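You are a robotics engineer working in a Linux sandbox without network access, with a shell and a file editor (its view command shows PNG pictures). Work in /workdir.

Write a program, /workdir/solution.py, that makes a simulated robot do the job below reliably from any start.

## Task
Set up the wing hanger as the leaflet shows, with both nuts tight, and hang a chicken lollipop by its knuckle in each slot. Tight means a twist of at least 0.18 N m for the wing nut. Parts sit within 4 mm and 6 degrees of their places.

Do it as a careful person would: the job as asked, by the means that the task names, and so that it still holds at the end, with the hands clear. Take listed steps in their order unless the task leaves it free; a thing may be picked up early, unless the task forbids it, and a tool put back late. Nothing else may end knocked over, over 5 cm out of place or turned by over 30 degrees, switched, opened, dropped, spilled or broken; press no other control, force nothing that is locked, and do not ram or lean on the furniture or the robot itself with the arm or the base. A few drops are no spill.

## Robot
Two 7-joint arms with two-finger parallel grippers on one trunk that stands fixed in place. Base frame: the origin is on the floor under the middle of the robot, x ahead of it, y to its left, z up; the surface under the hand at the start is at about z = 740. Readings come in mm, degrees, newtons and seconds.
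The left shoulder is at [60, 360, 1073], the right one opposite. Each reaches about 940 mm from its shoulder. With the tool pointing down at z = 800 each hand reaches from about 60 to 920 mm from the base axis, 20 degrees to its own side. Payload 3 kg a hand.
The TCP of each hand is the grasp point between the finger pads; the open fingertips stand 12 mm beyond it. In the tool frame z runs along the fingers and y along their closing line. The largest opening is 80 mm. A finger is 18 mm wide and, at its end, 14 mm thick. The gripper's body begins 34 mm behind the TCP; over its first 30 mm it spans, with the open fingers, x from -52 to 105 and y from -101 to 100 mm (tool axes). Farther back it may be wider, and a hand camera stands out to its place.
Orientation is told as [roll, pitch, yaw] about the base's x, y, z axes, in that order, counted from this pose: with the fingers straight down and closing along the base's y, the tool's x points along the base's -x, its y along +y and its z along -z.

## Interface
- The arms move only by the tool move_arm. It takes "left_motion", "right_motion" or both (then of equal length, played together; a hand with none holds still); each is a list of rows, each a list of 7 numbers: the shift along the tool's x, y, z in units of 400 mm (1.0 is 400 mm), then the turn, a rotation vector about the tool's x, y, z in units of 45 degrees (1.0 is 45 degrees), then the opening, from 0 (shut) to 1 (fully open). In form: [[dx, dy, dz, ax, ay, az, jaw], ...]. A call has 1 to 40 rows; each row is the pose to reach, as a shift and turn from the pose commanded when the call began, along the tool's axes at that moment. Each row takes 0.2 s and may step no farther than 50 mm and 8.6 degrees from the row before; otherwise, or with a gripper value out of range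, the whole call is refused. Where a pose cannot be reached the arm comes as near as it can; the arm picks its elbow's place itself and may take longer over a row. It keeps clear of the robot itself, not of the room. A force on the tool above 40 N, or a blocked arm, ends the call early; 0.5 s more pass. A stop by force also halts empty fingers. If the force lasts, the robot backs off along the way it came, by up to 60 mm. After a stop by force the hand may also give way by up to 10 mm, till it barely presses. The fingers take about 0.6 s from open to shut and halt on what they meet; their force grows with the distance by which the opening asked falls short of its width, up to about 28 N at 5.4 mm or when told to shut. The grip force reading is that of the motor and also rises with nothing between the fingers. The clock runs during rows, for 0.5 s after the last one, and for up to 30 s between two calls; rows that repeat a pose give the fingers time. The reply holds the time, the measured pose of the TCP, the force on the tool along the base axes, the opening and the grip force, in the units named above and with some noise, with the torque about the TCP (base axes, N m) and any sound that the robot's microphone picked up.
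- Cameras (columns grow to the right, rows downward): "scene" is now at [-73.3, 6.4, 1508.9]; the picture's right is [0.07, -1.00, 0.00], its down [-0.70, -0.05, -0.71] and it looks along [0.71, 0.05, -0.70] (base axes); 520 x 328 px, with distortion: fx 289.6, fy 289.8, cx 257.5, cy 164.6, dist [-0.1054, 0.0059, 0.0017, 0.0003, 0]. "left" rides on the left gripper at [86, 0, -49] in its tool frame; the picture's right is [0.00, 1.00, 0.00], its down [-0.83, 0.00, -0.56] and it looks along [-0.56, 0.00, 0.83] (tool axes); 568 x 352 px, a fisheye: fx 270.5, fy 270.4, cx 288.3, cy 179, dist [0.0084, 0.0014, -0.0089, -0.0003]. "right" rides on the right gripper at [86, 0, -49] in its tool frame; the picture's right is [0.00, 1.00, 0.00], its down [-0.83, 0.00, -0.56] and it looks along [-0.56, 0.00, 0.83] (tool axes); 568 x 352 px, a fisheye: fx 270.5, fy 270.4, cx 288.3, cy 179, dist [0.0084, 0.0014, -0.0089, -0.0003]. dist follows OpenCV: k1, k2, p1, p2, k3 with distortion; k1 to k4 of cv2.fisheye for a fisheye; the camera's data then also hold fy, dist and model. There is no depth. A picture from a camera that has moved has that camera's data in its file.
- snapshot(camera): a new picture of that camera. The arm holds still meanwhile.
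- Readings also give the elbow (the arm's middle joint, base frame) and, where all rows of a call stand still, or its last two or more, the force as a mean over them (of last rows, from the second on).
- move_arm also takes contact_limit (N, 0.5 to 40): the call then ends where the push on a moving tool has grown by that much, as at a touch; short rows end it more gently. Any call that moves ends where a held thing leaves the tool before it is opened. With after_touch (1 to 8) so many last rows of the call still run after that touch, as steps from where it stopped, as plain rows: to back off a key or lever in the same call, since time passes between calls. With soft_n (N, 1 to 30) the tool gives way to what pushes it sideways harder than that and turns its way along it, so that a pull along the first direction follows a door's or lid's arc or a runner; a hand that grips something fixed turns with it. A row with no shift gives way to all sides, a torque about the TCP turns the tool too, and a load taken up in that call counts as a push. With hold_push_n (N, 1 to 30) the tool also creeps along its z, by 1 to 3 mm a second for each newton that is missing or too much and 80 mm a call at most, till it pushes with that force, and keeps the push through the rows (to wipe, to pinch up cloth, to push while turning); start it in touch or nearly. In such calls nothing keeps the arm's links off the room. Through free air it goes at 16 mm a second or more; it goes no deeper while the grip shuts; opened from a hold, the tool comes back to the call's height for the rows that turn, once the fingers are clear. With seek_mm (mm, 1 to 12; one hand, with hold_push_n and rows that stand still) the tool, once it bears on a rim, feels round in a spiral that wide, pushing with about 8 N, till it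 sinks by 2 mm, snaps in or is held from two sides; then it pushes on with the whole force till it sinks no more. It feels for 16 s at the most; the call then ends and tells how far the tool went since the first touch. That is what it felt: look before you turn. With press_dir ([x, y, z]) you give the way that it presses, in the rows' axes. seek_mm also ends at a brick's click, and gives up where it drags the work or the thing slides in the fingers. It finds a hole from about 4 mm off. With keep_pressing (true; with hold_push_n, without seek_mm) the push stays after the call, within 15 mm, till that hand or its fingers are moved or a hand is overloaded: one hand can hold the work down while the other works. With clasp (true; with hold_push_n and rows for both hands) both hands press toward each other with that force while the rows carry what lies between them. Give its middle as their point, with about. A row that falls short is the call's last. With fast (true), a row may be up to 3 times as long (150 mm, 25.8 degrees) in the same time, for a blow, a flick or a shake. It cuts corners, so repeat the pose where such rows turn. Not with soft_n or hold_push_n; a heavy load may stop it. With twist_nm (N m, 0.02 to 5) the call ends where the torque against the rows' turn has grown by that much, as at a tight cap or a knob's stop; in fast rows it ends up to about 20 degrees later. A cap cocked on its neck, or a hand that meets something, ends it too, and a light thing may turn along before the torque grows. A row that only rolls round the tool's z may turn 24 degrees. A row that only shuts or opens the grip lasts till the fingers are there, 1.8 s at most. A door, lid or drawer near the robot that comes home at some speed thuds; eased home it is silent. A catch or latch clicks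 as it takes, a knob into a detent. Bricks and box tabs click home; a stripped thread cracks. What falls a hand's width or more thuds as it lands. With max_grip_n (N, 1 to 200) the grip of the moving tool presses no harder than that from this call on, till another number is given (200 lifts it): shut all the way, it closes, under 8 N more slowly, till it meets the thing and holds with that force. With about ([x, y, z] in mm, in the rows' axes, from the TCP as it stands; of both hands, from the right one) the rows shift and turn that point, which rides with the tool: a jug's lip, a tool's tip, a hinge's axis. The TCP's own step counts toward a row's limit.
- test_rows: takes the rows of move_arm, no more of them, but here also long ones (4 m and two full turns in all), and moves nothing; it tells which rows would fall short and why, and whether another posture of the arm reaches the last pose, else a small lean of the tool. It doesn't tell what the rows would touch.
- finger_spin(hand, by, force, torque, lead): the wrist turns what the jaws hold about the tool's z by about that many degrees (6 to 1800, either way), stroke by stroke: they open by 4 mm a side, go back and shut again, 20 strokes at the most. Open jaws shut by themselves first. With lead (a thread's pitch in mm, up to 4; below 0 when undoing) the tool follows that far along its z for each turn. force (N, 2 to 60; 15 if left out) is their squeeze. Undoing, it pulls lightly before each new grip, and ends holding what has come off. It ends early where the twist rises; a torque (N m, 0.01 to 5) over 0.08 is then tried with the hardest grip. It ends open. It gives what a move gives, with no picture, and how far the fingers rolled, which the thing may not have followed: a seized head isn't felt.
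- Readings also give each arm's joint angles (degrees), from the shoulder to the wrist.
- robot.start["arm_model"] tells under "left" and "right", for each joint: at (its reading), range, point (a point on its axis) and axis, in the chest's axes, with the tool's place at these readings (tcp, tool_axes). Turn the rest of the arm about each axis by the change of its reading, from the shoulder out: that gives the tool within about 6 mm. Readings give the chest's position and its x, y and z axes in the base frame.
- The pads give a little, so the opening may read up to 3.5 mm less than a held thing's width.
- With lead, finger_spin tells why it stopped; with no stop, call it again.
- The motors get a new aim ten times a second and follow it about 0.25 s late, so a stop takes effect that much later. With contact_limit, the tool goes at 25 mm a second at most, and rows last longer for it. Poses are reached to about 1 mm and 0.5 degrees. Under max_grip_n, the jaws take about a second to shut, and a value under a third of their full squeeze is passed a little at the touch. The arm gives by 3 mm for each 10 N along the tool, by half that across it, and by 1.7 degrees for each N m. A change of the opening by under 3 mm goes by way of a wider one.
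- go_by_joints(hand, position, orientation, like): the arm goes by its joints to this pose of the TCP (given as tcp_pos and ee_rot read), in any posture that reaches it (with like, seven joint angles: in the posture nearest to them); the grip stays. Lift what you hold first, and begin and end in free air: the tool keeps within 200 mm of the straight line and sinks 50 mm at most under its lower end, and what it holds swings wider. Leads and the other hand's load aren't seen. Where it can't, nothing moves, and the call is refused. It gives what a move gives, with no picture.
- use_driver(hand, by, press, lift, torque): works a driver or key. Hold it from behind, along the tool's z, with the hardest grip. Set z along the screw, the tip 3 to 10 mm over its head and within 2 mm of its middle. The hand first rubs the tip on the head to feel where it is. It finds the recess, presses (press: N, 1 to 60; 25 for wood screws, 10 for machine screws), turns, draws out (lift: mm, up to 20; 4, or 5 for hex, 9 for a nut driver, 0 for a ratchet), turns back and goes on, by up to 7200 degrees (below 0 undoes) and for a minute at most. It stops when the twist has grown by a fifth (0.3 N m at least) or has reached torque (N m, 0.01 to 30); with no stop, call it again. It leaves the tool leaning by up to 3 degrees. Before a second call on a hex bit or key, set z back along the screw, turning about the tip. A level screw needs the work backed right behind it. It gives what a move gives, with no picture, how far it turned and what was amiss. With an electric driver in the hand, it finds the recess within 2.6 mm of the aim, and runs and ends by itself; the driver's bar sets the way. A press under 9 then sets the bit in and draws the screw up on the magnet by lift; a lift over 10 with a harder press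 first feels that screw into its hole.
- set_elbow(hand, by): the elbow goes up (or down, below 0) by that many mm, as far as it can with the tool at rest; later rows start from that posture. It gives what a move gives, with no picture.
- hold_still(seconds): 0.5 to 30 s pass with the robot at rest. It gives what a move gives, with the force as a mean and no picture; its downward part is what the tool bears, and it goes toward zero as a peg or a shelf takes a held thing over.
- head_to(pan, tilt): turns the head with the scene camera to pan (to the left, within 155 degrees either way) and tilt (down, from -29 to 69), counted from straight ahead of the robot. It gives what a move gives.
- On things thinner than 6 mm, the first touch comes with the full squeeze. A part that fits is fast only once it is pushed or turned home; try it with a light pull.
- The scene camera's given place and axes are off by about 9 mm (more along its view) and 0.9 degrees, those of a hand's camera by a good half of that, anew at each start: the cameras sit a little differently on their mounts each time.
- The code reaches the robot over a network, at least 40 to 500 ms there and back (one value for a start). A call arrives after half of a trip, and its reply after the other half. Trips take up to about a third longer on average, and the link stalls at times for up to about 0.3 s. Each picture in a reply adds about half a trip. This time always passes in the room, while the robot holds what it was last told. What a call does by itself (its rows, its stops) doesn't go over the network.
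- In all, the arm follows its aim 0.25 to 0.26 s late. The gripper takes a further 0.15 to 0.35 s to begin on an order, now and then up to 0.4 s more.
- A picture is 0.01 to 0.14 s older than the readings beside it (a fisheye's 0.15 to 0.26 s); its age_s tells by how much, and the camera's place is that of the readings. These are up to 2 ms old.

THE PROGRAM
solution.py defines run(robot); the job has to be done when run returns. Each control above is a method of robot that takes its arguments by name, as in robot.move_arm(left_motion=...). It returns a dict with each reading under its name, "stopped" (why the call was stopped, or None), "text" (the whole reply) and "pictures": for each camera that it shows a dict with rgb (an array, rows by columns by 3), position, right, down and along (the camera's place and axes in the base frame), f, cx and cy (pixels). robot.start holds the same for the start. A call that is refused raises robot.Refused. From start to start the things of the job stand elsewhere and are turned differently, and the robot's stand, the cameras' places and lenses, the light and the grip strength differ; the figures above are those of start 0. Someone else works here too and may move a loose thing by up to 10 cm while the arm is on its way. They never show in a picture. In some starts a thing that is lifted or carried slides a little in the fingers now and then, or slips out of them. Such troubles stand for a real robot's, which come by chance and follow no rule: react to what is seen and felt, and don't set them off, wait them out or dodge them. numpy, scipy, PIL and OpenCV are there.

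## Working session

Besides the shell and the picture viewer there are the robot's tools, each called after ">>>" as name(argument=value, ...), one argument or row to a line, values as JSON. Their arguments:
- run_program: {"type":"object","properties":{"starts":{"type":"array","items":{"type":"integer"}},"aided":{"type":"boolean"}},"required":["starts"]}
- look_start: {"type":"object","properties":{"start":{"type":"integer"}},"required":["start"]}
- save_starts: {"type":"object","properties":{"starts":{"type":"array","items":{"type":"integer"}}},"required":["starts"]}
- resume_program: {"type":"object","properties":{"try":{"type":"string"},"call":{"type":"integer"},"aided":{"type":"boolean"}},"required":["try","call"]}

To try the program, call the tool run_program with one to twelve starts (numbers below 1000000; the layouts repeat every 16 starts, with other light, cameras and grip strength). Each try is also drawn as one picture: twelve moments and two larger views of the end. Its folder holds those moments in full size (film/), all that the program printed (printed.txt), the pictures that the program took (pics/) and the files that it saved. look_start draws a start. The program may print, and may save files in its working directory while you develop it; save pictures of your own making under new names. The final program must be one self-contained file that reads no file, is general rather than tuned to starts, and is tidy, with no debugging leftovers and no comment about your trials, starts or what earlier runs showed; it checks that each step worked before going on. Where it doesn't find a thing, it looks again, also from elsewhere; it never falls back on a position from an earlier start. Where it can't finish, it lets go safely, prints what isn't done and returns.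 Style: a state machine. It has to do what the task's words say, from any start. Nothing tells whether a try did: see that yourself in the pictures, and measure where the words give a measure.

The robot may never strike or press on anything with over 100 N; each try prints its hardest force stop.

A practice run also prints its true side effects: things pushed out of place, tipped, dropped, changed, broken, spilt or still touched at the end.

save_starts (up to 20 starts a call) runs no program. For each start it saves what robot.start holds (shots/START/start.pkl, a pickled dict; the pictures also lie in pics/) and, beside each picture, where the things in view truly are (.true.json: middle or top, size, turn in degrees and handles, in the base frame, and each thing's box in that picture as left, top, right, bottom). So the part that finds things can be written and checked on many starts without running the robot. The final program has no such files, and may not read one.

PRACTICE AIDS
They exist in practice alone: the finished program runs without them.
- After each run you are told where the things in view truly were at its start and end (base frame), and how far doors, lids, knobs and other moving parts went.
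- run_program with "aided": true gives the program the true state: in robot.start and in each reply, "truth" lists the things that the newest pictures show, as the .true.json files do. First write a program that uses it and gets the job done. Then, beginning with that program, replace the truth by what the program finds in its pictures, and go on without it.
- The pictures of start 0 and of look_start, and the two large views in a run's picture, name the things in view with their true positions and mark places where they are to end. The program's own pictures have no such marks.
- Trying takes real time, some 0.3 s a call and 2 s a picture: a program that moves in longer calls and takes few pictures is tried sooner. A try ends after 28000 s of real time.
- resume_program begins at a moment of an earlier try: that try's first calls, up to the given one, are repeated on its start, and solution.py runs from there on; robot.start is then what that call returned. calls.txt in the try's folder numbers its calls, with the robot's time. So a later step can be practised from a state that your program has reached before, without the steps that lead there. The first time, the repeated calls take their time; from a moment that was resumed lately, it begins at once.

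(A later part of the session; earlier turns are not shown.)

```bash
cd /workdir; cat src/p3.py src/p4.py
```

```text
from p2 import *


# ---------------------------------------------------------------------------------------------------- the things

POST_Y, SLOT_YS = 125.0, (69.0, 23.0, -23.0, -69.0)
BOARD_THICKNESS, HOLDER_HEIGHT = 10.0, 20.0
UPRIGHT = 25.0
STUD = Cone(3, 102, 3, 116, 7)


def pan_shape():
    sockets = [row for y, (size, sign) in product((POST_Y, -POST_Y), ((22.5, -1), (15.3, 1)))
               for row in face(rectangle(size, size, y), 32.2, 3.8, sign)]
    return [Edges(prism(rectangle(130, 300), 1.5, 18, 7, sign=1) + sockets)]


def post_parts():
    shaft = [row for row in prism(rectangle(13.7, 13.7), 0, 100, 5, crease=True) if 30 < row[0][2] < 100]
    top = face(rectangle(13.7, 13.7), 100, 2.7) + face(circle(3, 8), 117, 9)
    return [[Edges(shaft)], [Edges(top), STUD]]


def lying_post_parts():
    upper = [row for row in prism(rectangle(13.7, 13.7), 0, 100, 3, crease=True) if row[0][0] < -6.8]
    return [[Edges([row for row in upper if (0 < row[0][2] < 100) == along])] for along in (True, False)]


def rail_shape():
    cuts = [-93.0] + [y + side * 5.4 for y in SLOT_YS[::-1] for side in (-1, 1)] + [93.0]
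    half = [(21.8, -140)]
    for a, b in zip(cuts[::2], cuts[1::2]):
        half += [(21.8, a), (39.4, a), (44, a + 4.6), (44, b - 4.6), (39.4, b), (21.8, b)]
    half += [(21.8, 140)]
    holes = face(circle(4.3, 8, POST_Y), 4, 9) + face(circle(4.3, 8, -POST_Y), 4, 9)
    return [Placed([Edges(prism(half + [(-x, -y) for x, y in half], 0, 4, 6) + holes)], rigid(yaw=90))]


def nut_shape():
    outline = [(7.6, 3), (10.1, 4), (16.3, 10.4), (16.3, 17.3), (14.3, 20.3), (10.3, 20.3), (8, 17.9), (6.5, 10.5)]
    wing = [Edges([row for row in prism(outline, -1.8, 1.8, 2.2, crease=True) if row[0][0] > 7.3 or row[0][1] > 10.5])]
    foot = [row for row in prism(circle(8, 20), 0, 1, 9, crease=True) if row[0][2] == 0]
    top = [row for row in prism(circle(6.9, 18), 9, 11, 9, crease=True) if row[0][2] == 11 and abs(row[0][1]) > 1.5]
    return [Edges(foot + top + face(circle(3.3, 9), 11, 9)), Cone(8, 0, 6.9, 11, 4),
            Placed(wing, rigid(roll=90)), Placed(wing, rigid(yaw=180, roll=90))]


PAN_SHAPE = pan_shape()
MEAT = Bulb((0, 3, 9, 15, 22, 30, 37, 41), (11.5, 14.9, 17.3, 17.7, 16.8, 13.6, 8.7, 5), 28)
KNUCKLE = Bulb((66.5, 69.5, 75, 80.5, 84), (4.2, 7.5, 9, 7.8, 3.8), 20)
LEAFLET_SHEET = rigid(pitch=-62) @ rigid((150, 0, 0))
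LEAFLET_SHAPE = [Placed([Edges(face(rectangle(300, 420), 0, 14, -1))], LEAFLET_SHEET)]


def balls_along(a, b, radius):
    """Overlapping balls (x, y, z, radius) from one point to another."""
    return np.linspace((*a, radius), (*b, radius), 2 + int(norm(np.subtract(b, a)) / (1.2 * radius)))


def balls_at(pose, balls):
    return np.c_[mapped(pose, balls[:, :3]), balls[:, 3]]


PAN_BALLS = np.vstack([balls_along((-64, y, 12), (64, y, 12), 6) for y in (-149, 149)]
                      + [balls_along((x, -149, 12), (x, 149, 12), 6) for x in (-65, 65)]
                      + [balls_along((0, y, 10), (0, y, 20), 16) for y in (-POST_Y, POST_Y)])
LEAFLET_BALLS = balls_at(LEAFLET_SHEET, np.vstack([balls_along((x, -195, -12), (x, 195, -12), 24)
                                                   for x in range(-140, 141, 28)]))


def lying(tilt, height, middle, spin=0.0):
    """A pose of rest with the thing's axis tilted toward x and its middle at a height over the origin."""
    return rigid(height * Z, 0, tilt) @ rigid(-middle * Z, spin)


def colour_step(views, rich, pale, weights, share=50):
    """By how much the given share of the rich points at least is more strongly coloured than the pale ones."""
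    steps = []
    for view in views:
        a, b = (sample(view.tone, view.project(points))[view.shows(points)] @ weights for points in (rich, pale))
        if len(a) and len(b):
            steps.append(np.percentile(a, 100 - share) - np.median(b))
    return np.mean(steps) if steps else 0.0


def post_score(views, pose):
    """A standing post mirrors what is around it, so its shaft may be faint. A lying one is a silvery bar."""
    sides, ends = (likeness(part, views, pose)[0] for part in POST.parts_in(pose))
    if tilt_of(pose) < UPRIGHT:
        return min(sides + 0.1, ends)
    bar = np.linspace((-7, 0, 9), (-7, 0, 91), 6)
    beside = np.vstack([bar + (0, 13, 0), bar - (0, 13, 0)])
    contrast = colour_step(views, mapped(pose, beside), mapped(pose, bar), [-1, 1, 1], 80)
    return 0.6 * min(sides, ends + 0.2, contrast) + 0.15 * likeness([STUD], views, pose)[0]


def rail_score(views, pose):
    return likeness(RAIL.shape, views, pose)[0]


def nut_score(views, pose):
    """A nut is greyer than what it lies on."""
    around = mapped(pose, 9 * Z) + [(x, y, -8) for x, y in circle(27, 16)]
    metal = mapped(pose, [(0, 0, 3), (0, 0, 7), (11, 0, 9), (-11, 0, 9), (12.5, 0, 15), (-12.5, 0, 15)])
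    greyness = np.clip(colour_step(views, around, metal, [0, 1, 1], 75), -1, 0.6)
    return likeness(NUT.shape, views, pose)[0] + 0.2 * greyness


def lollipop_score(views, pose):
    """A lollipop has red meat and a pale knuckle, where a drumette is of one colour. Mostly it stands or lies flat."""
    odd = np.clip(min(tilt_of(pose), abs(tilt_of(pose) - LOLLIPOP.lying_tilt)) - 3, 0, 10)
    meat = mapped(pose, [(x, y, 14) for x, y in circle(8, 8)])
    knuckle = mapped(pose, [(x, y, 76) for x, y in circle(4, 6)])
    colour = min(colour_step(views, meat, knuckle, [-0.7, 1, 1]), 1.5)
    return likeness(LOLLIPOP.shape, views, pose)[0] + 0.3 * colour - 0.009 * odd


@dataclass(eq=False)
class Grip:
    height: float            # of the grasp point over the thing's foot
    gaps: tuple              # the least and the most that the shut jaws may read
    opening: float           # of the jaws before and after


@dataclass(eq=False)
class Kind:
    """What is known of a kind of thing. Its z runs up from its foot; the jaws close on it along its y."""
    name: str
    parts: list              # of its shape, each of which has to show
    balls: np.ndarray        # the room that it takes
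    rests: list              # the usual ways in which it rests, each with the yaws worth trying
    odd_rests: list          # the ways in which it may come to rest after a fall
    middle: float            # the height of the point that stands out in a picture
    grip: Grip               # when it stands
    side_grip: Grip          # when it lies
    lying_tilt: float        # of its axis when it lies on a level surface
    period: float            # the turn after which it is the same again; 0 if it is round
    score: object            # tells how well views show it in a pose
    least_scores: tuple      # that count as seeing it from afar and from close by
    lying_parts: list = None

    @property
    def shape(self):
        return sum(self.parts, [])

    def parts_in(self, pose):
        return self.lying_parts if self.lying_parts and tilt_of(pose) > UPRIGHT else self.parts


ANY_PART_OF_NUT = (1.5, 39)  # a lying nut may roll over between the closing jaws
POST = Kind("post", post_parts(), balls_along((0, 0, 9), (0, 0, 110), 9),
            rests=[(rigid(), range(0, 90, 15))],
            odd_rests=[(lying(90, 7, 55), range(first, first + 180, 6)) for first in (0, 180)],
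            middle=55, grip=Grip(88, (10.5, 17.5), 36), side_grip=Grip(86, (10.5, 17.5), 30), lying_tilt=90,
            period=90, score=post_score, least_scores=(0.225, 0.3), lying_parts=lying_post_parts())
RAIL = Kind("rail", [rail_shape()],
            np.vstack([balls_along((-x, y, z), (x, y, z), 10)
                       for x, y, z in ((85, -36, 4), (132, -13, 4), (132, 13, 4), (85, 36, 4), (40, 0, 13))]),
            rests=[(rigid(), range(0, 180, 5))],
            odd_rests=[(rigid(height * Z, roll=roll), range(0, 360, 5)) for height, roll in ((10, 12), (14, 19))],
            middle=4, grip=Grip(19.5, (7.5, 12.5), 36), side_grip=None, lying_tilt=0,
            period=180, score=rail_score, least_scores=(0.4, 0.4))
NUT = Kind("nut", [nut_shape()], balls_along((-8, 0, 10), (8, 0, 10), 10),
           rests=[(rigid(), range(0, 180, 15))] + [(lying(tilt, 7, 9, spin), range(0, 360, 15))
                                                   for tilt, spin in ((96, 77), (96, 103), (117, 90))],
           odd_rests=[(lying(180, 11.3, 9, 90), range(0, 180, 15)), (lying(51, 11.5, 9), range(0, 360, 15))],
           middle=9, grip=Grip(23.5, (1.5, 5.5), 28), side_grip=Grip(14, ANY_PART_OF_NUT, 48), lying_tilt=96,
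           period=180, score=nut_score, least_scores=(0.31, 0.31))
LOLLIPOP = Kind("lollipop", [[MEAT, Cone(4, 43, 4, 66, 8), KNUCKLE]],
                np.array([(0, 0, 18, 18), (0, 0, 42, 8), (0, 0, 58, 6), (0, 0, 75, 9)]),
                rests=[(rigid(), [0]), (lying(99, 18, 18), range(0, 360, 6))],
                odd_rests=[(lying(tilt, 18, 18), range(0, 360, 9)) for tilt in (40, 63, 81, 119)],
                middle=18, grip=Grip(79, (12.5, 20.5), 34), side_grip=Grip(75, (12.5, 21), 36), lying_tilt=99,
                period=0, score=lollipop_score, least_scores=(0.81, 0.81))
MEAT_GRIP, LENGTHWISE_NUT_GRIP = Grip(19, (25.5, 42.5), 54), Grip(10, ANY_PART_OF_NUT, 40)


@dataclass(eq=False)
class Thing:
    kind: Kind
    pose: np.ndarray
    score: float = 0.0

    @property
    def middle(self):
        return mapped(self.pose, self.kind.middle * Z)

    @property
    def upright(self):
        return tilt_of(self.pose) < UPRIGHT

    @property
    def direction(self):
        """The bearing from a lying thing's foot to its top; for a nut on its head, across the wings."""
        return bearing(self.pose[:3, 2]) if tilt_of(self.pose) < 150 else yaw_of(self.pose) + 90

    @property
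    def shape(self):
        return sum(self.kind.parts_in(self.pose), [])

    @property
    def balls(self):
        return balls_at(self.pose, self.kind.balls)

    @property
    def bottom(self):
        return (self.balls[:, 2] - self.balls[:, 3]).min()

    def seen_from(self, frame):
        return Thing(self.kind, inverse(frame) @ self.pose, self.score)

    def carried_by(self, frame):
        return Thing(self.kind, frame @ self.pose, self.score)


# ---------------------------------------------------------------------------------------------------- finding

def find_pan(view, centre, span):
    """The pose of the dark oblong within span of the centre that best matches the pan, or None."""
    light = np.log(cv2.GaussianBlur(view.rgb, (0, 0), 1).mean(2, dtype=np.float32) + 8)
    places = grid(span, 10) + centre + 10 * Z
    inside = grid(40, 20) * [1, 3, 0]
    sides = [np.linspace(a, b, 7) for a, b in (((-85, -130, 0), (-85, 130, 0)), ((90, -130, 0), (90, 130, 0)),
                                               ((-50, 170, 0), (50, 170, 0)), ((-50, -170, 0), (50, -170, 0)))]
    best, pose = 0.3, None
    for yaw in range(-90, 90, 6):
        dark, *around = (sample(light, view.project(places[:, None] + mapped(rigid(yaw=yaw), points))).mean(1)
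                         for points in (inside, *sides))
        contrast = (np.min(around, 0) + np.mean(around, 0)) / 2 - dark
        if contrast.max() > best:
            best, pose = contrast.max(), rigid(places[contrast.argmax()] - 10 * Z, yaw)
    return None if pose is None else fit(PAN_SHAPE, [view], pose, [15, 15, 0, 0, 0, 5])[0]


def find_leaflet(view, seen_pan, pan):
    """The pose of the leaflet, or None. The view is first turned till the pan that it shows is in its true place."""
    seen, true = (unit((pose[:3, 3] - view.eye) @ view.axes) for pose in (seen_pan, pan))
    view.remount(np.r_[0, 0, 0, np.degrees(np.cross(seen, true))])
    poses = [pan @ rigid((170, 30, -BOARD_THICKNESS), yaw) for yaw in range(-30, 31, 3)]
    score, pose = sweep([LEAFLET_SHAPE], [view], poses, grid(150, 6), 1.5)[0]
    return pose if score > 0.15 else None


def sweep(parts, views, poses, shifts, blur):
    """Each of the poses at the shift that suits it best, with its likeness; the best come first."""
    found = []
    for pose in poses:
        scores = np.min([likeness(part, views, pose, shifts, blur) for part in parts], 0)
        found.append((scores.max(), rigid(shifts[scores.argmax()]) @ pose))
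    return sorted(found, key=lambda guess: -guess[0])


def blobs(kind, views, centre, span):
    """Places around the centre where something of a nut's or a lollipop's size stands out in all views."""
    step, window, least = (1.5, 31, 0.15) if kind is NUT else (3.0, 41, 0.3)
    points = grid(span + 40, step) + centre + (kind.middle - 4) * Z
    points = points.reshape(round(np.sqrt(len(points))), -1, 3)
    maps = []
    for view in views:
        rgb = sample(view.rgb, view.project(points))
        odd = tone_of(rgb) - tone_of(cv2.medianBlur(rgb, window))
        salience = np.minimum(norm(odd, axis=2), 1.0) if kind is NUT else odd[..., 1]
        maps.append(cv2.GaussianBlur(salience * view.shows(points), (0, 0), 3.5))
    salience = np.min(maps, 0)
    peaks = (salience == cv2.dilate(salience, np.ones((13, 13)))) & (salience > least)
    peaks &= np.abs(points - centre)[..., :2].max(2) <= span
    return points[peaks][np.argsort(-salience[peaks])]


def outlines(kind, rest, yaws, views, centre, span):
    """Places around the centre where the edges in the views suggest a post or the rail, the likeliest first."""
    step, used = (3, views) if kind is POST and tilt_of(rest) < UPRIGHT else (4, views[:1])
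    best = [sweep(kind.parts_in(rest), used, [rigid(tile, yaw) @ rest for yaw in yaws], grid(32, step), step / 2)[0]
            for tile in grid(span + 29, 60) + centre]
    return [thing.middle for thing in ranked(Thing(kind, pose, score) for score, pose in best)]


def ranked(things):
    return sorted(things, key=lambda thing: -thing.score)


def refine(thing, views):
    """The thing, fitted to the views and scored. A post shows its height and its lean badly, so those stay."""
    kind = thing.kind
    lean = 6.0 if kind is RAIL or kind is not POST and not thing.upright else 0.0
    rise = 0.0 if kind is POST else 4.0
    pose, _ = fit(thing.shape, views, thing.pose, [4, 4, rise, lean, lean, 8], pivot=rigid(thing.middle))
    return Thing(kind, pose, kind.score(views, pose))


def recognise(kind, groups, views, point, floors):
    """The ways in which a thing may rest near the point; a later group of rests is tried if none is certain yet."""
    step, things = 2.0 if kind is NUT else 3.0, []
    for rests in groups:
        guesses = []
        for (rest, yaws), height in product(rests, floors):
            poses = [rigid((*point[:2], height), yaw) @ rest for yaw in yaws]
            score, pose = sweep(kind.parts_in(rest), views, poses, grid(12, step), step / 2)[0]
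            guesses.append(Thing(kind, pose, score))
        things += [refine(guess, views) for guess in ranked(guesses)[:4]]
        if any(thing.score > 1.18 * kind.least_scores[1] for thing in things):
            break
    return things


def detect(kind, groups, views, centre, span, taken, floors, close):
    """The things of this kind within span of a centre on the board's level, but not inside the taken balls.

    floors tells at which heights such a thing may rest at a point.
    """
    def free(point):
        outside = (norm(taken[:, :3] - point, axis=1) > taken[:, 3] + 3).all()
        return outside and floors(kind, point) and all(view.shows(point) for view in views)

    points = (blobs(kind, views, centre, span) if kind in (NUT, LOLLIPOP)
              else outlines(kind, *groups[0][0], views, centre, span))
    points = [centre, *filter(free, points)][:5 if kind is RAIL else 10]
    things = []
    for thing in ranked(sum((recognise(kind, groups, views, point, floors(kind, point)) for point in points), [])):
        resting = thing.middle[2] > centre[2] - BOARD_THICKNESS - 3 and thing.bottom < centre[2] + HOLDER_HEIGHT + 4
        if thing.score > kind.least_scores[close] and resting and free(thing.middle):
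            things += [] if any(overlap(thing, other, views) for other in things) else [thing]
    return things


def overlap(one, other, views):
    """Whether two things take much the same room, or would but for their distance from the camera, and so are one."""
    a, b, ray = one.balls, other.balls, one.middle - views[0].eye
    reach = (1.3 if one.kind is POST else 0.65) * (a[:, 3:] + b[:, 3])
    slide = ray / ray[2] * (other.middle[2] - one.middle[2])
    return any((cdist(a[:, :3] + shift, b[:, :3]) < reach).any() for shift in (0, slide))
from p3 import *


# ---------------------------------------------------------------------------------------------------- the arms

OPEN = 80.0
WRIST_BACK, WRIST_ASIDE, ARM_LENGTH = 207.0, 88.0, 715.0
HANDS_APART = 205.0
HALF_TURN = 179.0
GIVE_PER_NEWTON = np.array([0.15, 0.15, 0.3])


class Setback(Exception):
    """A step did not go as planned."""


def wrist_of(pose):
    return mapped(tool_frame(pose), -WRIST_BACK * Z)


class Hand:
    """One arm with its gripper and camera. aim is the commanded pose, load the thing that it holds."""

    def __init__(self, robot, side):
        self.robot, self.side, self.reply = robot, side, robot.start
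        self.sign = 1 if side == "left" else -1
        first_joint = np.array(robot.start["arm_model"][side]["point"][0])
        self.shoulder = robot.start["chest position"] + first_joint @ np.array(robot.start["chest axes"])
        self.rest_pose = at(self.shoulder + [285, 15 * self.sign, -33])
        self.aim = self.rest_pose
        self.aim, self.jaw = self.pose, OPEN
        self.mount = np.zeros(6)
        self.load = None

    def reading(self, name):
        return np.array(self.reply[f"{self.side}_{name}"])

    @property
    def pose(self):
        turn = rigid(self.reading("tcp_pos"), *self.reading("ee_rot")[::-1])
        return tool_pose(turn @ DOWN, self.aim[3])

    @property
    def gap(self):
        return float(self.reading("finger_gap"))

    def slack(self, pose):
        """By how much the arm could stretch beyond the pose, or come nearer to where the other hand rests."""
        along, wrist = tool_frame(pose)[:3, 2], wrist_of(pose)
        arm = wrist - self.shoulder
        return min(ARM_LENGTH - np.hypot(arm @ along, norm(np.cross(arm, along)) - WRIST_ASIDE),
                   apart(wrist, self.rest_pose[:3] * [1, -1, 1]) - HANDS_APART)

    def easy_yaw(self, point):
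        """The yaw at which the wrist is in the middle of its range."""
        return bearing(point[:3] - self.shoulder) - 45 * self.sign

    def easy_turn(self, point, yaw):
        """The yaw, give or take whole turns, that winds the wrist least."""
        return self.easy_yaw(point) + wrap(yaw - self.easy_yaw(point))

    def winding(self, pose):
        """About how far the wrist is from the middle of its range."""
        return pose[3] - self.easy_yaw(pose) - self.sign * max(0, pose[4])

    def reaches(self, pose):
        return self.slack(pose) > 6 and abs(self.winding(pose)) < 145

    def drawn_in(self, pose, slack=20):
        """The pose, moved toward the shoulder till it is within reach."""
        while self.slack(pose) < slack and apart(pose, self.shoulder) > 100:
            pose = moved(pose, 5 * heading(bearing(self.shoulder - pose[:3])))
        return pose

    def rows(self, poses, jaw):
        base = inverse(tool_frame(self.aim))
        steps = [base @ tool_frame(pose) for pose in poses]
        return [[*step[:3, 3] / 400, *Rotation.from_matrix(step[:3, :3]).as_rotvec(degrees=True) / 45, jaw / OPEN]
                for step in steps]

    def send(self, poses, jaw, **options):
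        """Plays the poses; False if the hand stopped on the way or fell short."""
        while poses:
            within = np.abs(np.array(poses[:40])[:, 3] - self.aim[3]) < HALF_TURN + 0.5
            count = len(within) if within.all() else within.argmin()
            self.reply = self.robot.move_arm(**{f"{self.side}_motion": self.rows(poses[:count], jaw)}, **options)
            self.aim, self.jaw, poses = poses[count - 1], jaw, poses[count:]
            short = "out of reach" in self.reply["text"] and norm((self.pose - self.aim)[:3]) > 5
            if self.reply["stopped"] or short:
                self.aim = self.pose
                return False
        return True

    def path(self, stops, pace=40.0, turn=8.0):
        poses, last = [], self.aim
        for stop in stops:
            count = int(np.ceil(max(1, norm((stop - last)[:3]) / pace, norm((stop - last)[3:]) / turn)))
            poses += list(np.linspace(last, stop, count + 1)[1:])
            last = stop
        return poses

    def try_move(self, *stops, jaw=None, pace=40.0, turn=8.0, rest=0, **options):
        poses = self.path(stops, pace, turn)
        poses += [poses[-1] if poses else self.aim] * rest
        return self.send(poses, self.jaw if jaw is None else jaw, **options)

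    def move(self, *stops, **options):
        if not self.try_move(*stops, **options):
            raise Setback(f"the {self.side} arm stopped: {self.reply['stopped'] or 'out of reach'}")
        self.check_load()

    def glide(self, *stops, jaw=None, rest=0):
        """Moves through free air in legs, and keeps the elbow in between them."""
        poses = [self.drawn_in(pose, 3) for pose in self.path(stops, 30 if self.load else 42)]
        legs = np.array_split(poses, int(np.ceil(len(poses) / 6)))
        for leg in legs:
            self.straighten()
            self.move(*leg, jaw=jaw, pace=45, turn=8.3, rest=rest if leg is legs[-1] else 0)

    def park(self):
        """Goes to the pose of rest. It is reached from the front, which does not swing the elbow out."""
        risen = level(self.aim, max(self.aim[2], self.rest_pose[2] - 70))
        self.glide(risen, risen, moved(self.rest_pose, (140, 0, 0)), jaw=OPEN)
        self.glide(self.rest_pose)

    def check_load(self):
        if self.load and self.gap < 1.5:
            raise Setback(f"the {self.load.kind.name} slipped out")

    def straighten(self):
        """Brings the elbow back over the line from shoulder to wrist; left alone it drifts out toward the walls."""
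        for _ in range(4):
            joints = self.reading("joint angles")
            if abs(joints[2]) < 10:
                break
            drift, step = joints[2], np.clip(joints[2], -20, 20)
            joints[[0, 2]] += step * np.cos(np.radians(joints[1])), -step
            try:
                self.reply = self.robot.go_by_joints(hand=self.side, position=list(self.aim[:3]), like=list(joints),
                                                     orientation=list(wrap(self.aim[:2:-1])))
            except self.robot.Refused:
                break
            if abs(self.reading("joint angles")[2] - drift) < 1:
                break

    def touch(self, shift, force, pace):
        """Shifts the hand till it meets something; True if it did."""
        met = not self.try_move(moved(self.aim, shift), pace=pace, contact_limit=force)
        self.check_load()
        return met

    def seek(self, force):
        """Feels round for the hole that the load bears on the rim of, pushes it in, and eases off."""
        self.send([self.aim] * 2, self.jaw, hold_push_n=force, seek_mm=4, press_dir=list(-tool_frame(self.aim)[2, :3]))
        self.aim = moved(self.pose, -GIVE_PER_NEWTON * self.reading("ft_force"))
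        self.move(self.pose)

    def roll(self, angle, sink=0.0, rest=0, **options):
        """Turns the hand about its own axis, clockwise as seen from above."""
        parts = np.linspace(0, 1, 1 + int(np.ceil(abs(angle) / 23)))[1:]
        poses = [tool_pose(tool_frame(self.aim) @ rigid(part * sink * Z, part * angle), self.aim[3] - part * angle)
                 for part in parts]
        return self.send(poses + poses[-1:] * rest, self.jaw, **options)

    def grip(self, jaw):
        self.send([self.aim] * 2, jaw)

    def holds(self, grip):
        return grip.gaps[0] < self.gap < grip.gaps[1]

    def settle(self, pose, load):
        """Goes to the pose and takes out the error with which the arm brings the load there."""
        for _ in range(3):
            self.move(self.aim + pose - self.pose, pace=15, rest=1)
            miss = (load.carried_by(tool_frame(pose)).balls - load.carried_by(tool_frame(self.pose)).balls)[:, :3]
            if (np.abs(miss) < [0.45, 0.45, 1.2]).all():
                break

    def look(self):
        picture = self.robot.snapshot(camera=self.side)["pictures"][self.side]
        return View(picture, self.mount, self.pose, self.gap)
```

```bash
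cd /workdir; cat src/p5.py
```

```text
from p4 import *


# ---------------------------------------------------------------------------------------------------- the table

HIGHEST_CARRY = 245.0
LEFT_END = 480.0             # how far to the left of the pan a hand may go; a wall stands beyond the table
DISHES_BEGIN = -250.0        # to the right of this there is only food, in dishes that low hands have to avoid
SLOT_APPROACH = 47.0
SPOTS = [(x, y) for x in (-170, -135) for y in range(-60, 341, 40)]


@dataclass
class Fit:
    """How a part goes down into its place."""
    depth: float             # of the place under where the part first meets its mate
    left: float              # of that depth once the part is pushed home
    slack: float             # by how much the hand may stay higher than that
    force: float


FITS = {POST: Fit(28, 0, 12, 6), RAIL: Fit(17, 0, 6, 7), NUT: Fit(13, 6, 3, 3)}


@dataclass(eq=False)
class Place:
    """Where a thing is to end, in the pan's frame."""
    name: str
    kind: Kind
    pose: np.ndarray
    filled: bool = False
    setbacks: int = 0
    plan: object = None      # by which it was filled
    twist: float = 0.0       # that a nut has been given, in N m
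    inspected: bool = False


def places_in_order():
    sides = (("right", -POST_Y), ("left", POST_Y))
    return ([Place(f"the {side} post", POST, rigid((0, y, 4))) for side, y in sides]
            + [Place("the rail", RAIL, rigid((0, 0, 104), 90))]
            + [Place(f"the {side} wing nut", NUT, rigid((0, y, 108))) for side, y in sides]
            + [Place(f"the lollipop in {row} slot {number}", LOLLIPOP, rigid((x, y, 40)))
               for row, x in (("far", 27), ("near", -27)) for number, y in enumerate(SLOT_YS, 1)])


class Room:
    """What is known of the table top. origin is where the pan first stood, on the board."""

    def __init__(self):
        self.origin = self.pan = None
        self.places = places_in_order()
        self.leaflet = self.holder = np.zeros((0, 4))
        self.loose = []
        self.misses = []            # where a close look did not show what had been seen from afar

    @property
    def board(self):
        return self.origin[2, 3]

    @property
    def rail(self):
        return next(place for place in self.places if place.kind is RAIL)

    @property
    def decoys(self):
        """Balls about the points that have misled twice."""
        return [(*one, 12) for one, other in combinations(self.misses, 2) if apart(one, other) < 15]

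    def point(self, x, y):
        return mapped(self.origin, (x, y, 0))

    def seat(self, place):
        return self.pan @ place.pose

    def things(self, kind):
        return [thing for thing in self.loose if thing.kind is kind]

    def balls(self, but=()):
        """The room that is taken, without that of the given loose things."""
        mounted = [Thing(place.kind, self.seat(place)) for place in self.places if place.filled]
        return np.vstack([balls_at(self.pan, PAN_BALLS), self.leaflet, self.holder]
                         + [thing.balls for thing in mounted + self.loose if thing not in but])

    def tidy(self):
        """Forgets the misses, and the sightings of a kind of thing of which all are in their places."""
        wanted = {place.kind for place in self.places if not place.filled}
        self.loose, self.misses = [thing for thing in self.loose if thing.kind in wanted], []

    def floors(self, kind, point):
        """The heights at which a thing may rest at a point: in or on the posts' holder, in the pan, or elsewhere."""
        if kind is not LOLLIPOP and mapped(inverse(self.origin), point)[1] < DISHES_BEGIN:
            return []
        if kind is POST and any(apart(ball, point) < 25 for ball in self.holder):
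            return [self.board, self.board + HOLDER_HEIGHT]
        in_pan = (np.abs(mapped(inverse(self.pan), point)[:2]) < (60, 145)).all()
        return [self.board + 4] if in_pan else [self.board, self.board - BOARD_THICKNESS]

    def find(self, kind, views, centre, span, close):
        """Notes the things that the views show; unless they are from close by, a better earlier sighting stays.

        Lying posts are sought only where no new one stands.
        """
        found, known, on_board = [], self.things(kind), level(at(centre), self.board)[:3]
        for groups in ([kind.rests], [kind.odd_rests]) if kind is POST else [[kind.rests, kind.odd_rests]]:
            taken = np.vstack([self.balls(but=known), *self.decoys])
            found += detect(kind, groups, views, on_board, span, taken, self.floors, close)
            new = [thing for thing in found if not any(overlap(thing, other, views) for other in known)]
            if any(thing.score > kind.least_scores[1] for thing in new):
                break
        for thing in found:
            same = [other for other in self.things(kind) if overlap(thing, other, views)]
            if close or all(thing.score > other.score for other in same):
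                self.loose = [other for other in self.loose if other not in same] + [thing]
        return found

    def hanger_in(self, views, kind):
        """The pan's pose by those parts of the hanger that a thing of this kind has to line up with."""
        mates = {POST: POST, RAIL: POST, NUT: RAIL, LOLLIPOP: RAIL}[kind]
        shape = [Placed(mates.shape, place.pose) for place in self.places if place.filled and place.kind is mates]
        shape += [] if kind is LOLLIPOP else PAN_SHAPE

        def fitted(guess):
            pose, _ = fit(shape, views, guess, [4, 4, 0, 0, 0, 2])
            return likeness(shape, views, pose)[0], pose

        score, pan = fitted(self.pan)
        if score < 0.28:
            turned = [self.pan @ rigid(yaw=yaw) for yaw in range(-32, 33, 4)]
            far_score, far_pan = fitted(sweep([shape], views, turned, grid(120, 4), 3)[0][1])
            return far_pan if far_score > max(0.33, 1.4 * score) else self.pan
        return pan

    def way_out(self, place):
        """The direction in which a thing leaves its place."""
        return np.sign(place.pose[0, 3]) * self.pan[:3, 0] if place.kind is LOLLIPOP else Z

    def way_in(self, place):
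        """The points by which a thing is brought round the pan; what falls in under the rail can't be got back."""
        points = {NUT: [(-110, place.pose[1, 3], 0)], LOLLIPOP: [(np.sign(place.pose[0, 3]) * 85, -185, 0)]}
        return [mapped(self.pan, point) for point in points.get(place.kind, [])]

    def staging(self, place):
        """The shift from a place to where a thing is held for a last look before it goes in."""
        if place.kind is LOLLIPOP:
            return SLOT_APPROACH * self.way_out(place) + 14 * Z
        return (FITS[place.kind].depth + 20) * Z

    def at_place(self, place, views):
        """The thing that the views show in the place or a little way out of it, or None."""
        kind, shape = place.kind, [KNUCKLE] if place.kind is LOLLIPOP else place.kind.shape
        poses = [self.seat(place) @ rigid(yaw=yaw) for yaw in (range(0, 180, 12) if kind is NUT else [0])]
        ways = np.outer(range(0, 16 if kind is LOLLIPOP else 7, 3), self.way_out(place))
        _, pose = sweep([shape], views, poses, (grid(2, 1)[:, None] + ways).reshape(-1, 3), 1)[0]
        pose, _ = fit(shape, views, pose, [2, 2, 2, 0, 0, 0 if kind is LOLLIPOP else 5])
        return Thing(kind, pose) if likeness(shape, views, pose)[0] > 0.15 else None

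    def sits(self, thing, place):
        """Whether the thing is in its place; a lollipop is easily set right, so it is judged strictly at first."""
        allowed = 2.6 if place.kind is LOLLIPOP and not place.setbacks else 3.2
        return thing is not None and norm(thing.pose[:3, 3] - self.seat(place)[:3, 3]) < allowed


def clearance(balls, pose, jaw, load=None, tips=True):
    """The least distance between the balls and the hand at a pose with its load."""
    half = jaw / 2
    boxes = np.array([(-9, 9, half + 14, 0, 12), (-9, 9, half + 23, -8, 0), (-9, 9, half + 33, -17, -8),
                      (-12, 12, half + 52, -34, -17), (-45, 45, 101, -48, -34), (-52, 88, 101, -60, -48),
                      (-52, 105, 101, -250, -60)][0 if tips else 2:])
    low, high = boxes[:, [0, 2, 3]] * [1, -1, 1], boxes[:, [1, 2, 4]]
    local = mapped(inverse(tool_frame(pose)), balls[:, :3])
    gaps = norm(local[:, None] - np.clip(local[:, None], low, high), axis=2) - balls[:, 3:]
    return min(gaps.min(), spacing(np.c_[local, balls[:, 3]], load.balls)) if load else gaps.min()


def spacing(one, other):
    """The least distance between two sets of balls."""
    return (cdist(one[:, :3], other[:, :3]) - one[:, 3:] - other[:, 3]).min()


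# ---------------------------------------------------------------------------------------------------- planning

PITCHES = (0, -12, -24)
LEANS = (77, 60, 40)         # of the fingers against the axis of a thing that they set upright
LAYING_GRIPS = {POST: [(POST.side_grip, 0)],         # each with the turn of the hand against the lying thing
                NUT: [(NUT.side_grip if abs(turn) < 45 else LENGTHWISE_NUT_GRIP, turn) for turn in range(-66, 89, 22)],
                LOLLIPOP: [(MEAT_GRIP, turn) for turn in range(-45, 46, 15)]}
BODY_CORNERS = [(x, y, z) for x, z in ((-45, -34), (-52, -48), (88, -48), (105, -60)) for y in (-101, 101)]


@dataclass(eq=False)
class Plan:
    """How a hand takes a thing and where it puts it: into its place or, as the given result, on a free spot."""
    cost: float
    hand: Hand
    thing: Thing
    grip: Grip
    pick: np.ndarray
    put: np.ndarray
    result: Thing = None
    hold: np.ndarray = None  # the hand's frame in that of the place

    @property
    def load(self):
        return self.thing.seen_from(tool_frame(self.pick))


def holds(hand, kind, pose, pitch, turns=None):
    """The poses in which the hand holds a standing thing with its fingers leaning by the pitch."""
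    return [tool_pose(pose @ rigid(kind.grip.height * Z, turn, pitch) @ DOWN, hand.easy_yaw(pose[:3, 3]))
            for turn in (range(0, 360, kind.period or 15) if turns is None else turns)]


def centred(thing):
    """The pose of the thing, shifted to rest on the origin."""
    return rigid(-np.r_[thing.balls[:, :2].mean(0), thing.bottom]) @ thing.pose


class Planner:
    """Chooses the thing, the hand and the grasp for a place."""

    def __init__(self, room, hands):
        self.room, self.hands = room, hands
        self.failed_poses = []

    def plan(self, place, favourite, busy_hand):
        """The easiest way to fill the place, else the easiest move that makes that possible, else None."""
        things = self.room.things(place.kind)
        plans = self.ways(things, place) or [plan for thing in things for plan in self.clearings(thing, place)]
        return min(plans, default=None, key=lambda plan: plan.cost - 10 * plan.thing.score
                   - 30 * (plan.thing is favourite) - 2 * (plan.hand is busy_hand))

    def ways(self, things, place):
        steep = [thing for thing in things if tilt_of(thing.pose) < 45]
        return ([plan for thing in steep for plan in self.installs(thing, place)]
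                or [plan for thing in steep for plan in self.relays(thing, place)]
                + [plan for thing in things if not thing.upright for plan in self.rightings(thing)])

    def clearings(self, thing, place):
        """Moves of the standing lollipops that leave the hand no room at the thing, the nearest one first."""
        near = [other for other in self.room.things(LOLLIPOP)
                if other is not thing and other.upright and apart(other.middle, thing.middle) < 150]
        cleared = copy(self.room)
        cleared.loose = [other for other in cleared.loose if other not in near]
        for other in near if near and Planner(cleared, self.hands).ways([thing], place) else []:
            results = [result for result in self.standing(other) if apart(result.middle, thing.middle) > 170]
            for cost, hand, _, pick in self.picks(other, PITCHES, self.room.balls(but=[other])):
                cost += 0.3 * apart(other.middle, thing.middle)
                yield from self.set_downs(cost, hand, other, LOLLIPOP.grip, pick, results)

    def unloading(self, plan):
        """A plan for putting the load of a plan that has failed on a free spot, or else back where it was."""
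        thing = plan.thing
        if plan.result is None:
            plans = self.set_downs(0, plan.hand, thing, plan.grip, plan.pick, self.standing(thing))
        else:
            plans = self.stand_ups(thing) if plan.result.upright and not thing.upright else self.set_downs(
                0, plan.hand, thing, plan.grip, plan.pick, self.on_spots(thing, centred(plan.result)))
        back = Plan(0, plan.hand, thing, plan.grip, plan.pick, plan.pick, thing)
        return min((other for other in plans if other.hand is plan.hand), default=back, key=lambda other: other.cost)

    def effort(self, hand, pose, grip, balls, tips=True):
        """How awkward a pose is; infinite if it is out of reach or too tight."""
        wrist, top = wrist_of(pose), level(pose, self.room.board + HIGHEST_CARRY - 15)
        left, folded = wrist[1] - self.room.origin[1, 3], max(0, 520 - apart(wrist, hand.shoulder))
        lowest = mapped(tool_frame(pose), BODY_CORNERS)[:, 2].min() - self.room.board
        if left > LEFT_END or lowest < -6 or pose[4] < -37 or abs(pose[5]) > 22:
            return np.inf
        if not (hand.reaches(pose) and hand.reaches(top)):
            return np.inf
        free = clearance(balls, pose, grip.opening, tips=tips)
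        failed = sum(norm((pose - other) * [1, 1, 1, 1.5, 2, 2]) < 20 for other in self.failed_poses)
        return (np.inf if free < 1 else 0.5 * max(0, 18 - free) + 0.04 * max(0, 50 - hand.slack(pose))
                + 0.02 * abs(pose[3]) + (0.1 + 0.0015 * folded) * max(0, -pose[4]) + 0.04 * max(0, left - 150)
                + 0.5 * abs(pose[5]) + 15 * failed)

    def easiest(self, hand, poses, grip, balls, tips=True):
        return min(((self.effort(hand, pose, grip, balls, tips), pose) for pose in poses), key=lambda pair: pair[0])

    def picks(self, thing, pitches, balls):
        for hand, pitch in product(self.hands, pitches):
            cost, pick = self.easiest(hand, holds(hand, thing.kind, thing.pose, pitch), thing.kind.grip, balls)
            if cost < np.inf:
                yield cost, hand, pitch, pick

    def installs(self, thing, place, but=()):
        kind, seat, balls = thing.kind, self.room.seat(place), self.room.balls(but=(thing, *but))
        for cost, hand, pitch, pick in self.picks(thing, PITCHES if kind in (POST, LOLLIPOP) else [0], balls):
            easy = hand.easy_yaw(seat[:3, 3])
            turns = {LOLLIPOP: (0, -15, 15), NUT: [np.clip(0, easy - 25, easy + 55) - yaw_of(seat)]}.get(kind)
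            puts = [put for put in holds(hand, kind, seat, pitch, turns)
                    if self.effort(hand, moved(put, self.room.staging(place)), kind.grip, balls, False) < np.inf]
            if puts:
                extra, put = self.easiest(hand, puts, kind.grip, balls, False)
                if extra < np.inf:
                    yield Plan(cost + extra + 0.01 * apart(pick, put), hand, thing, kind.grip, pick, put,
                               hold=inverse(seat) @ tool_frame(put))

    def on_spots(self, thing, pose, but=()):
        """The thing in the given pose about each spot where it has room."""
        balls = self.room.balls(but=(thing, *but))
        results = [Thing(thing.kind, self.room.origin @ rigid((x, y, 0)) @ pose, thing.score) for x, y in SPOTS]
        return [result for result in results if spacing(balls, result.balls) > 22]

    def set_downs(self, cost, hand, thing, grip, pick, results):
        balls = self.room.balls(but=[thing])
        for result in results:
            put = tool_pose(result.pose @ inverse(thing.pose) @ tool_frame(pick), hand.easy_yaw(result.middle))
            extra = self.effort(hand, put, grip, balls)
            if extra < np.inf:
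                yield Plan(cost + extra + 0.01 * apart(pick, put), hand, thing, grip, pick, put, result)

    def standing(self, thing):
        """The thing standing on each spot where it has room, turned in several ways."""
        turns = (90, 270) if thing.kind is RAIL else range(0, 360, 90)
        return [result for turn in turns for result in self.on_spots(thing, rigid(yaw=turn))]

    def relays(self, thing, place):
        """Moves of a standing thing to a spot from where it can be put into its place."""
        picks = list(self.picks(thing, [0] if thing.kind is RAIL else PITCHES, self.room.balls(but=[thing])))
        for result in self.standing(thing) if picks else []:
            onward = next(self.installs(result, place, but=[thing]), None)
            for cost, hand, _, pick in picks if onward else []:
                yield from self.set_downs(cost + onward.cost, hand, thing, thing.kind.grip, pick, [result])

    def rightings(self, thing):
        if thing.kind.side_grip:
            yield from self.stand_ups(thing)
            yield from self.lays(thing)

    def stand_ups(self, thing, but=()):
        """The hand takes a lying thing by its top end and turns sideways, which sets the thing upright.

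        Its camera then comes near the table, so this is not done among the dishes.
        A nut is too low for the whole turn; it is let go leaning, and tips onto its foot.
        """
        grip, balls = thing.kind.side_grip, self.room.balls(but=(thing, *but))
        point, tilt = mapped(thing.pose, grip.height * Z), tilt_of(thing.pose)
        ways = [(lean - tilt, lean, grip.height) for lean in LEANS if -28 < lean - tilt < 20]
        if thing.kind is NUT:
            ways = [(np.clip(82 - tilt, -24, 10), 58, 20)]
        hands = self.hands if mapped(inverse(self.room.origin), point)[1] > DISHES_BEGIN else []
        for hand, (pitch, release, height) in product(hands, ways):
            pick = at(point, hand.easy_turn(point, thing.direction + 180), pitch)
            cost = self.effort(hand, pick, grip, balls)
            for result in self.on_spots(thing, rigid(), but) if cost < np.inf else []:
                put = at(result.pose[:3, 3] + height * Z, 90 * hand.sign, release)
                extra = self.effort(hand, put, grip, balls)
                if extra < np.inf:
                    yield Plan(cost + extra + 0.01 * apart(pick, put), hand, thing, grip, pick, put, result)

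    def lays(self, thing):
        """The hand takes a lying thing from above and lays it on a spot from where it can be stood up."""
        kind, direction, balls = thing.kind, thing.direction, self.room.balls(but=[thing])
        rise, rolls, picks = 0, [0], []
        if kind is LOLLIPOP:
            rise, rolls, balls = 4, (0, -20, 20), np.vstack([balls, thing.balls[-1]])
        for hand, (grip, offset), turn, pitch, roll in product(self.hands, LAYING_GRIPS[kind], (0, 180),
                                                               (*PITCHES, -36), rolls):
            point = mapped(thing.pose, grip.height * Z) + rise * Z
            pick = at(point, hand.easy_turn(point, direction + turn + offset), pitch, roll)
            picks.append((self.effort(hand, pick, grip, balls) + 0.2 * abs(offset), hand, grip, pick))
        picks = [choice for choice in sorted(picks, key=lambda choice: choice[0])[:8] if choice[0] < np.inf]
        flat = rigid(pitch=max(kind.lying_tilt - tilt_of(thing.pose), -35)) @ rigid(yaw=-direction)
        for aim in range(0, 360, 90) if picks else []:
            for result in self.on_spots(thing, centred(thing.carried_by(rigid(yaw=aim) @ flat))):
                onward = next(self.stand_ups(result, but=[thing]), None)
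                for cost, hand, grip, pick in picks if onward else []:
                    yield from self.set_downs(cost + onward.cost + 10, hand, thing, grip, pick, [result])
```

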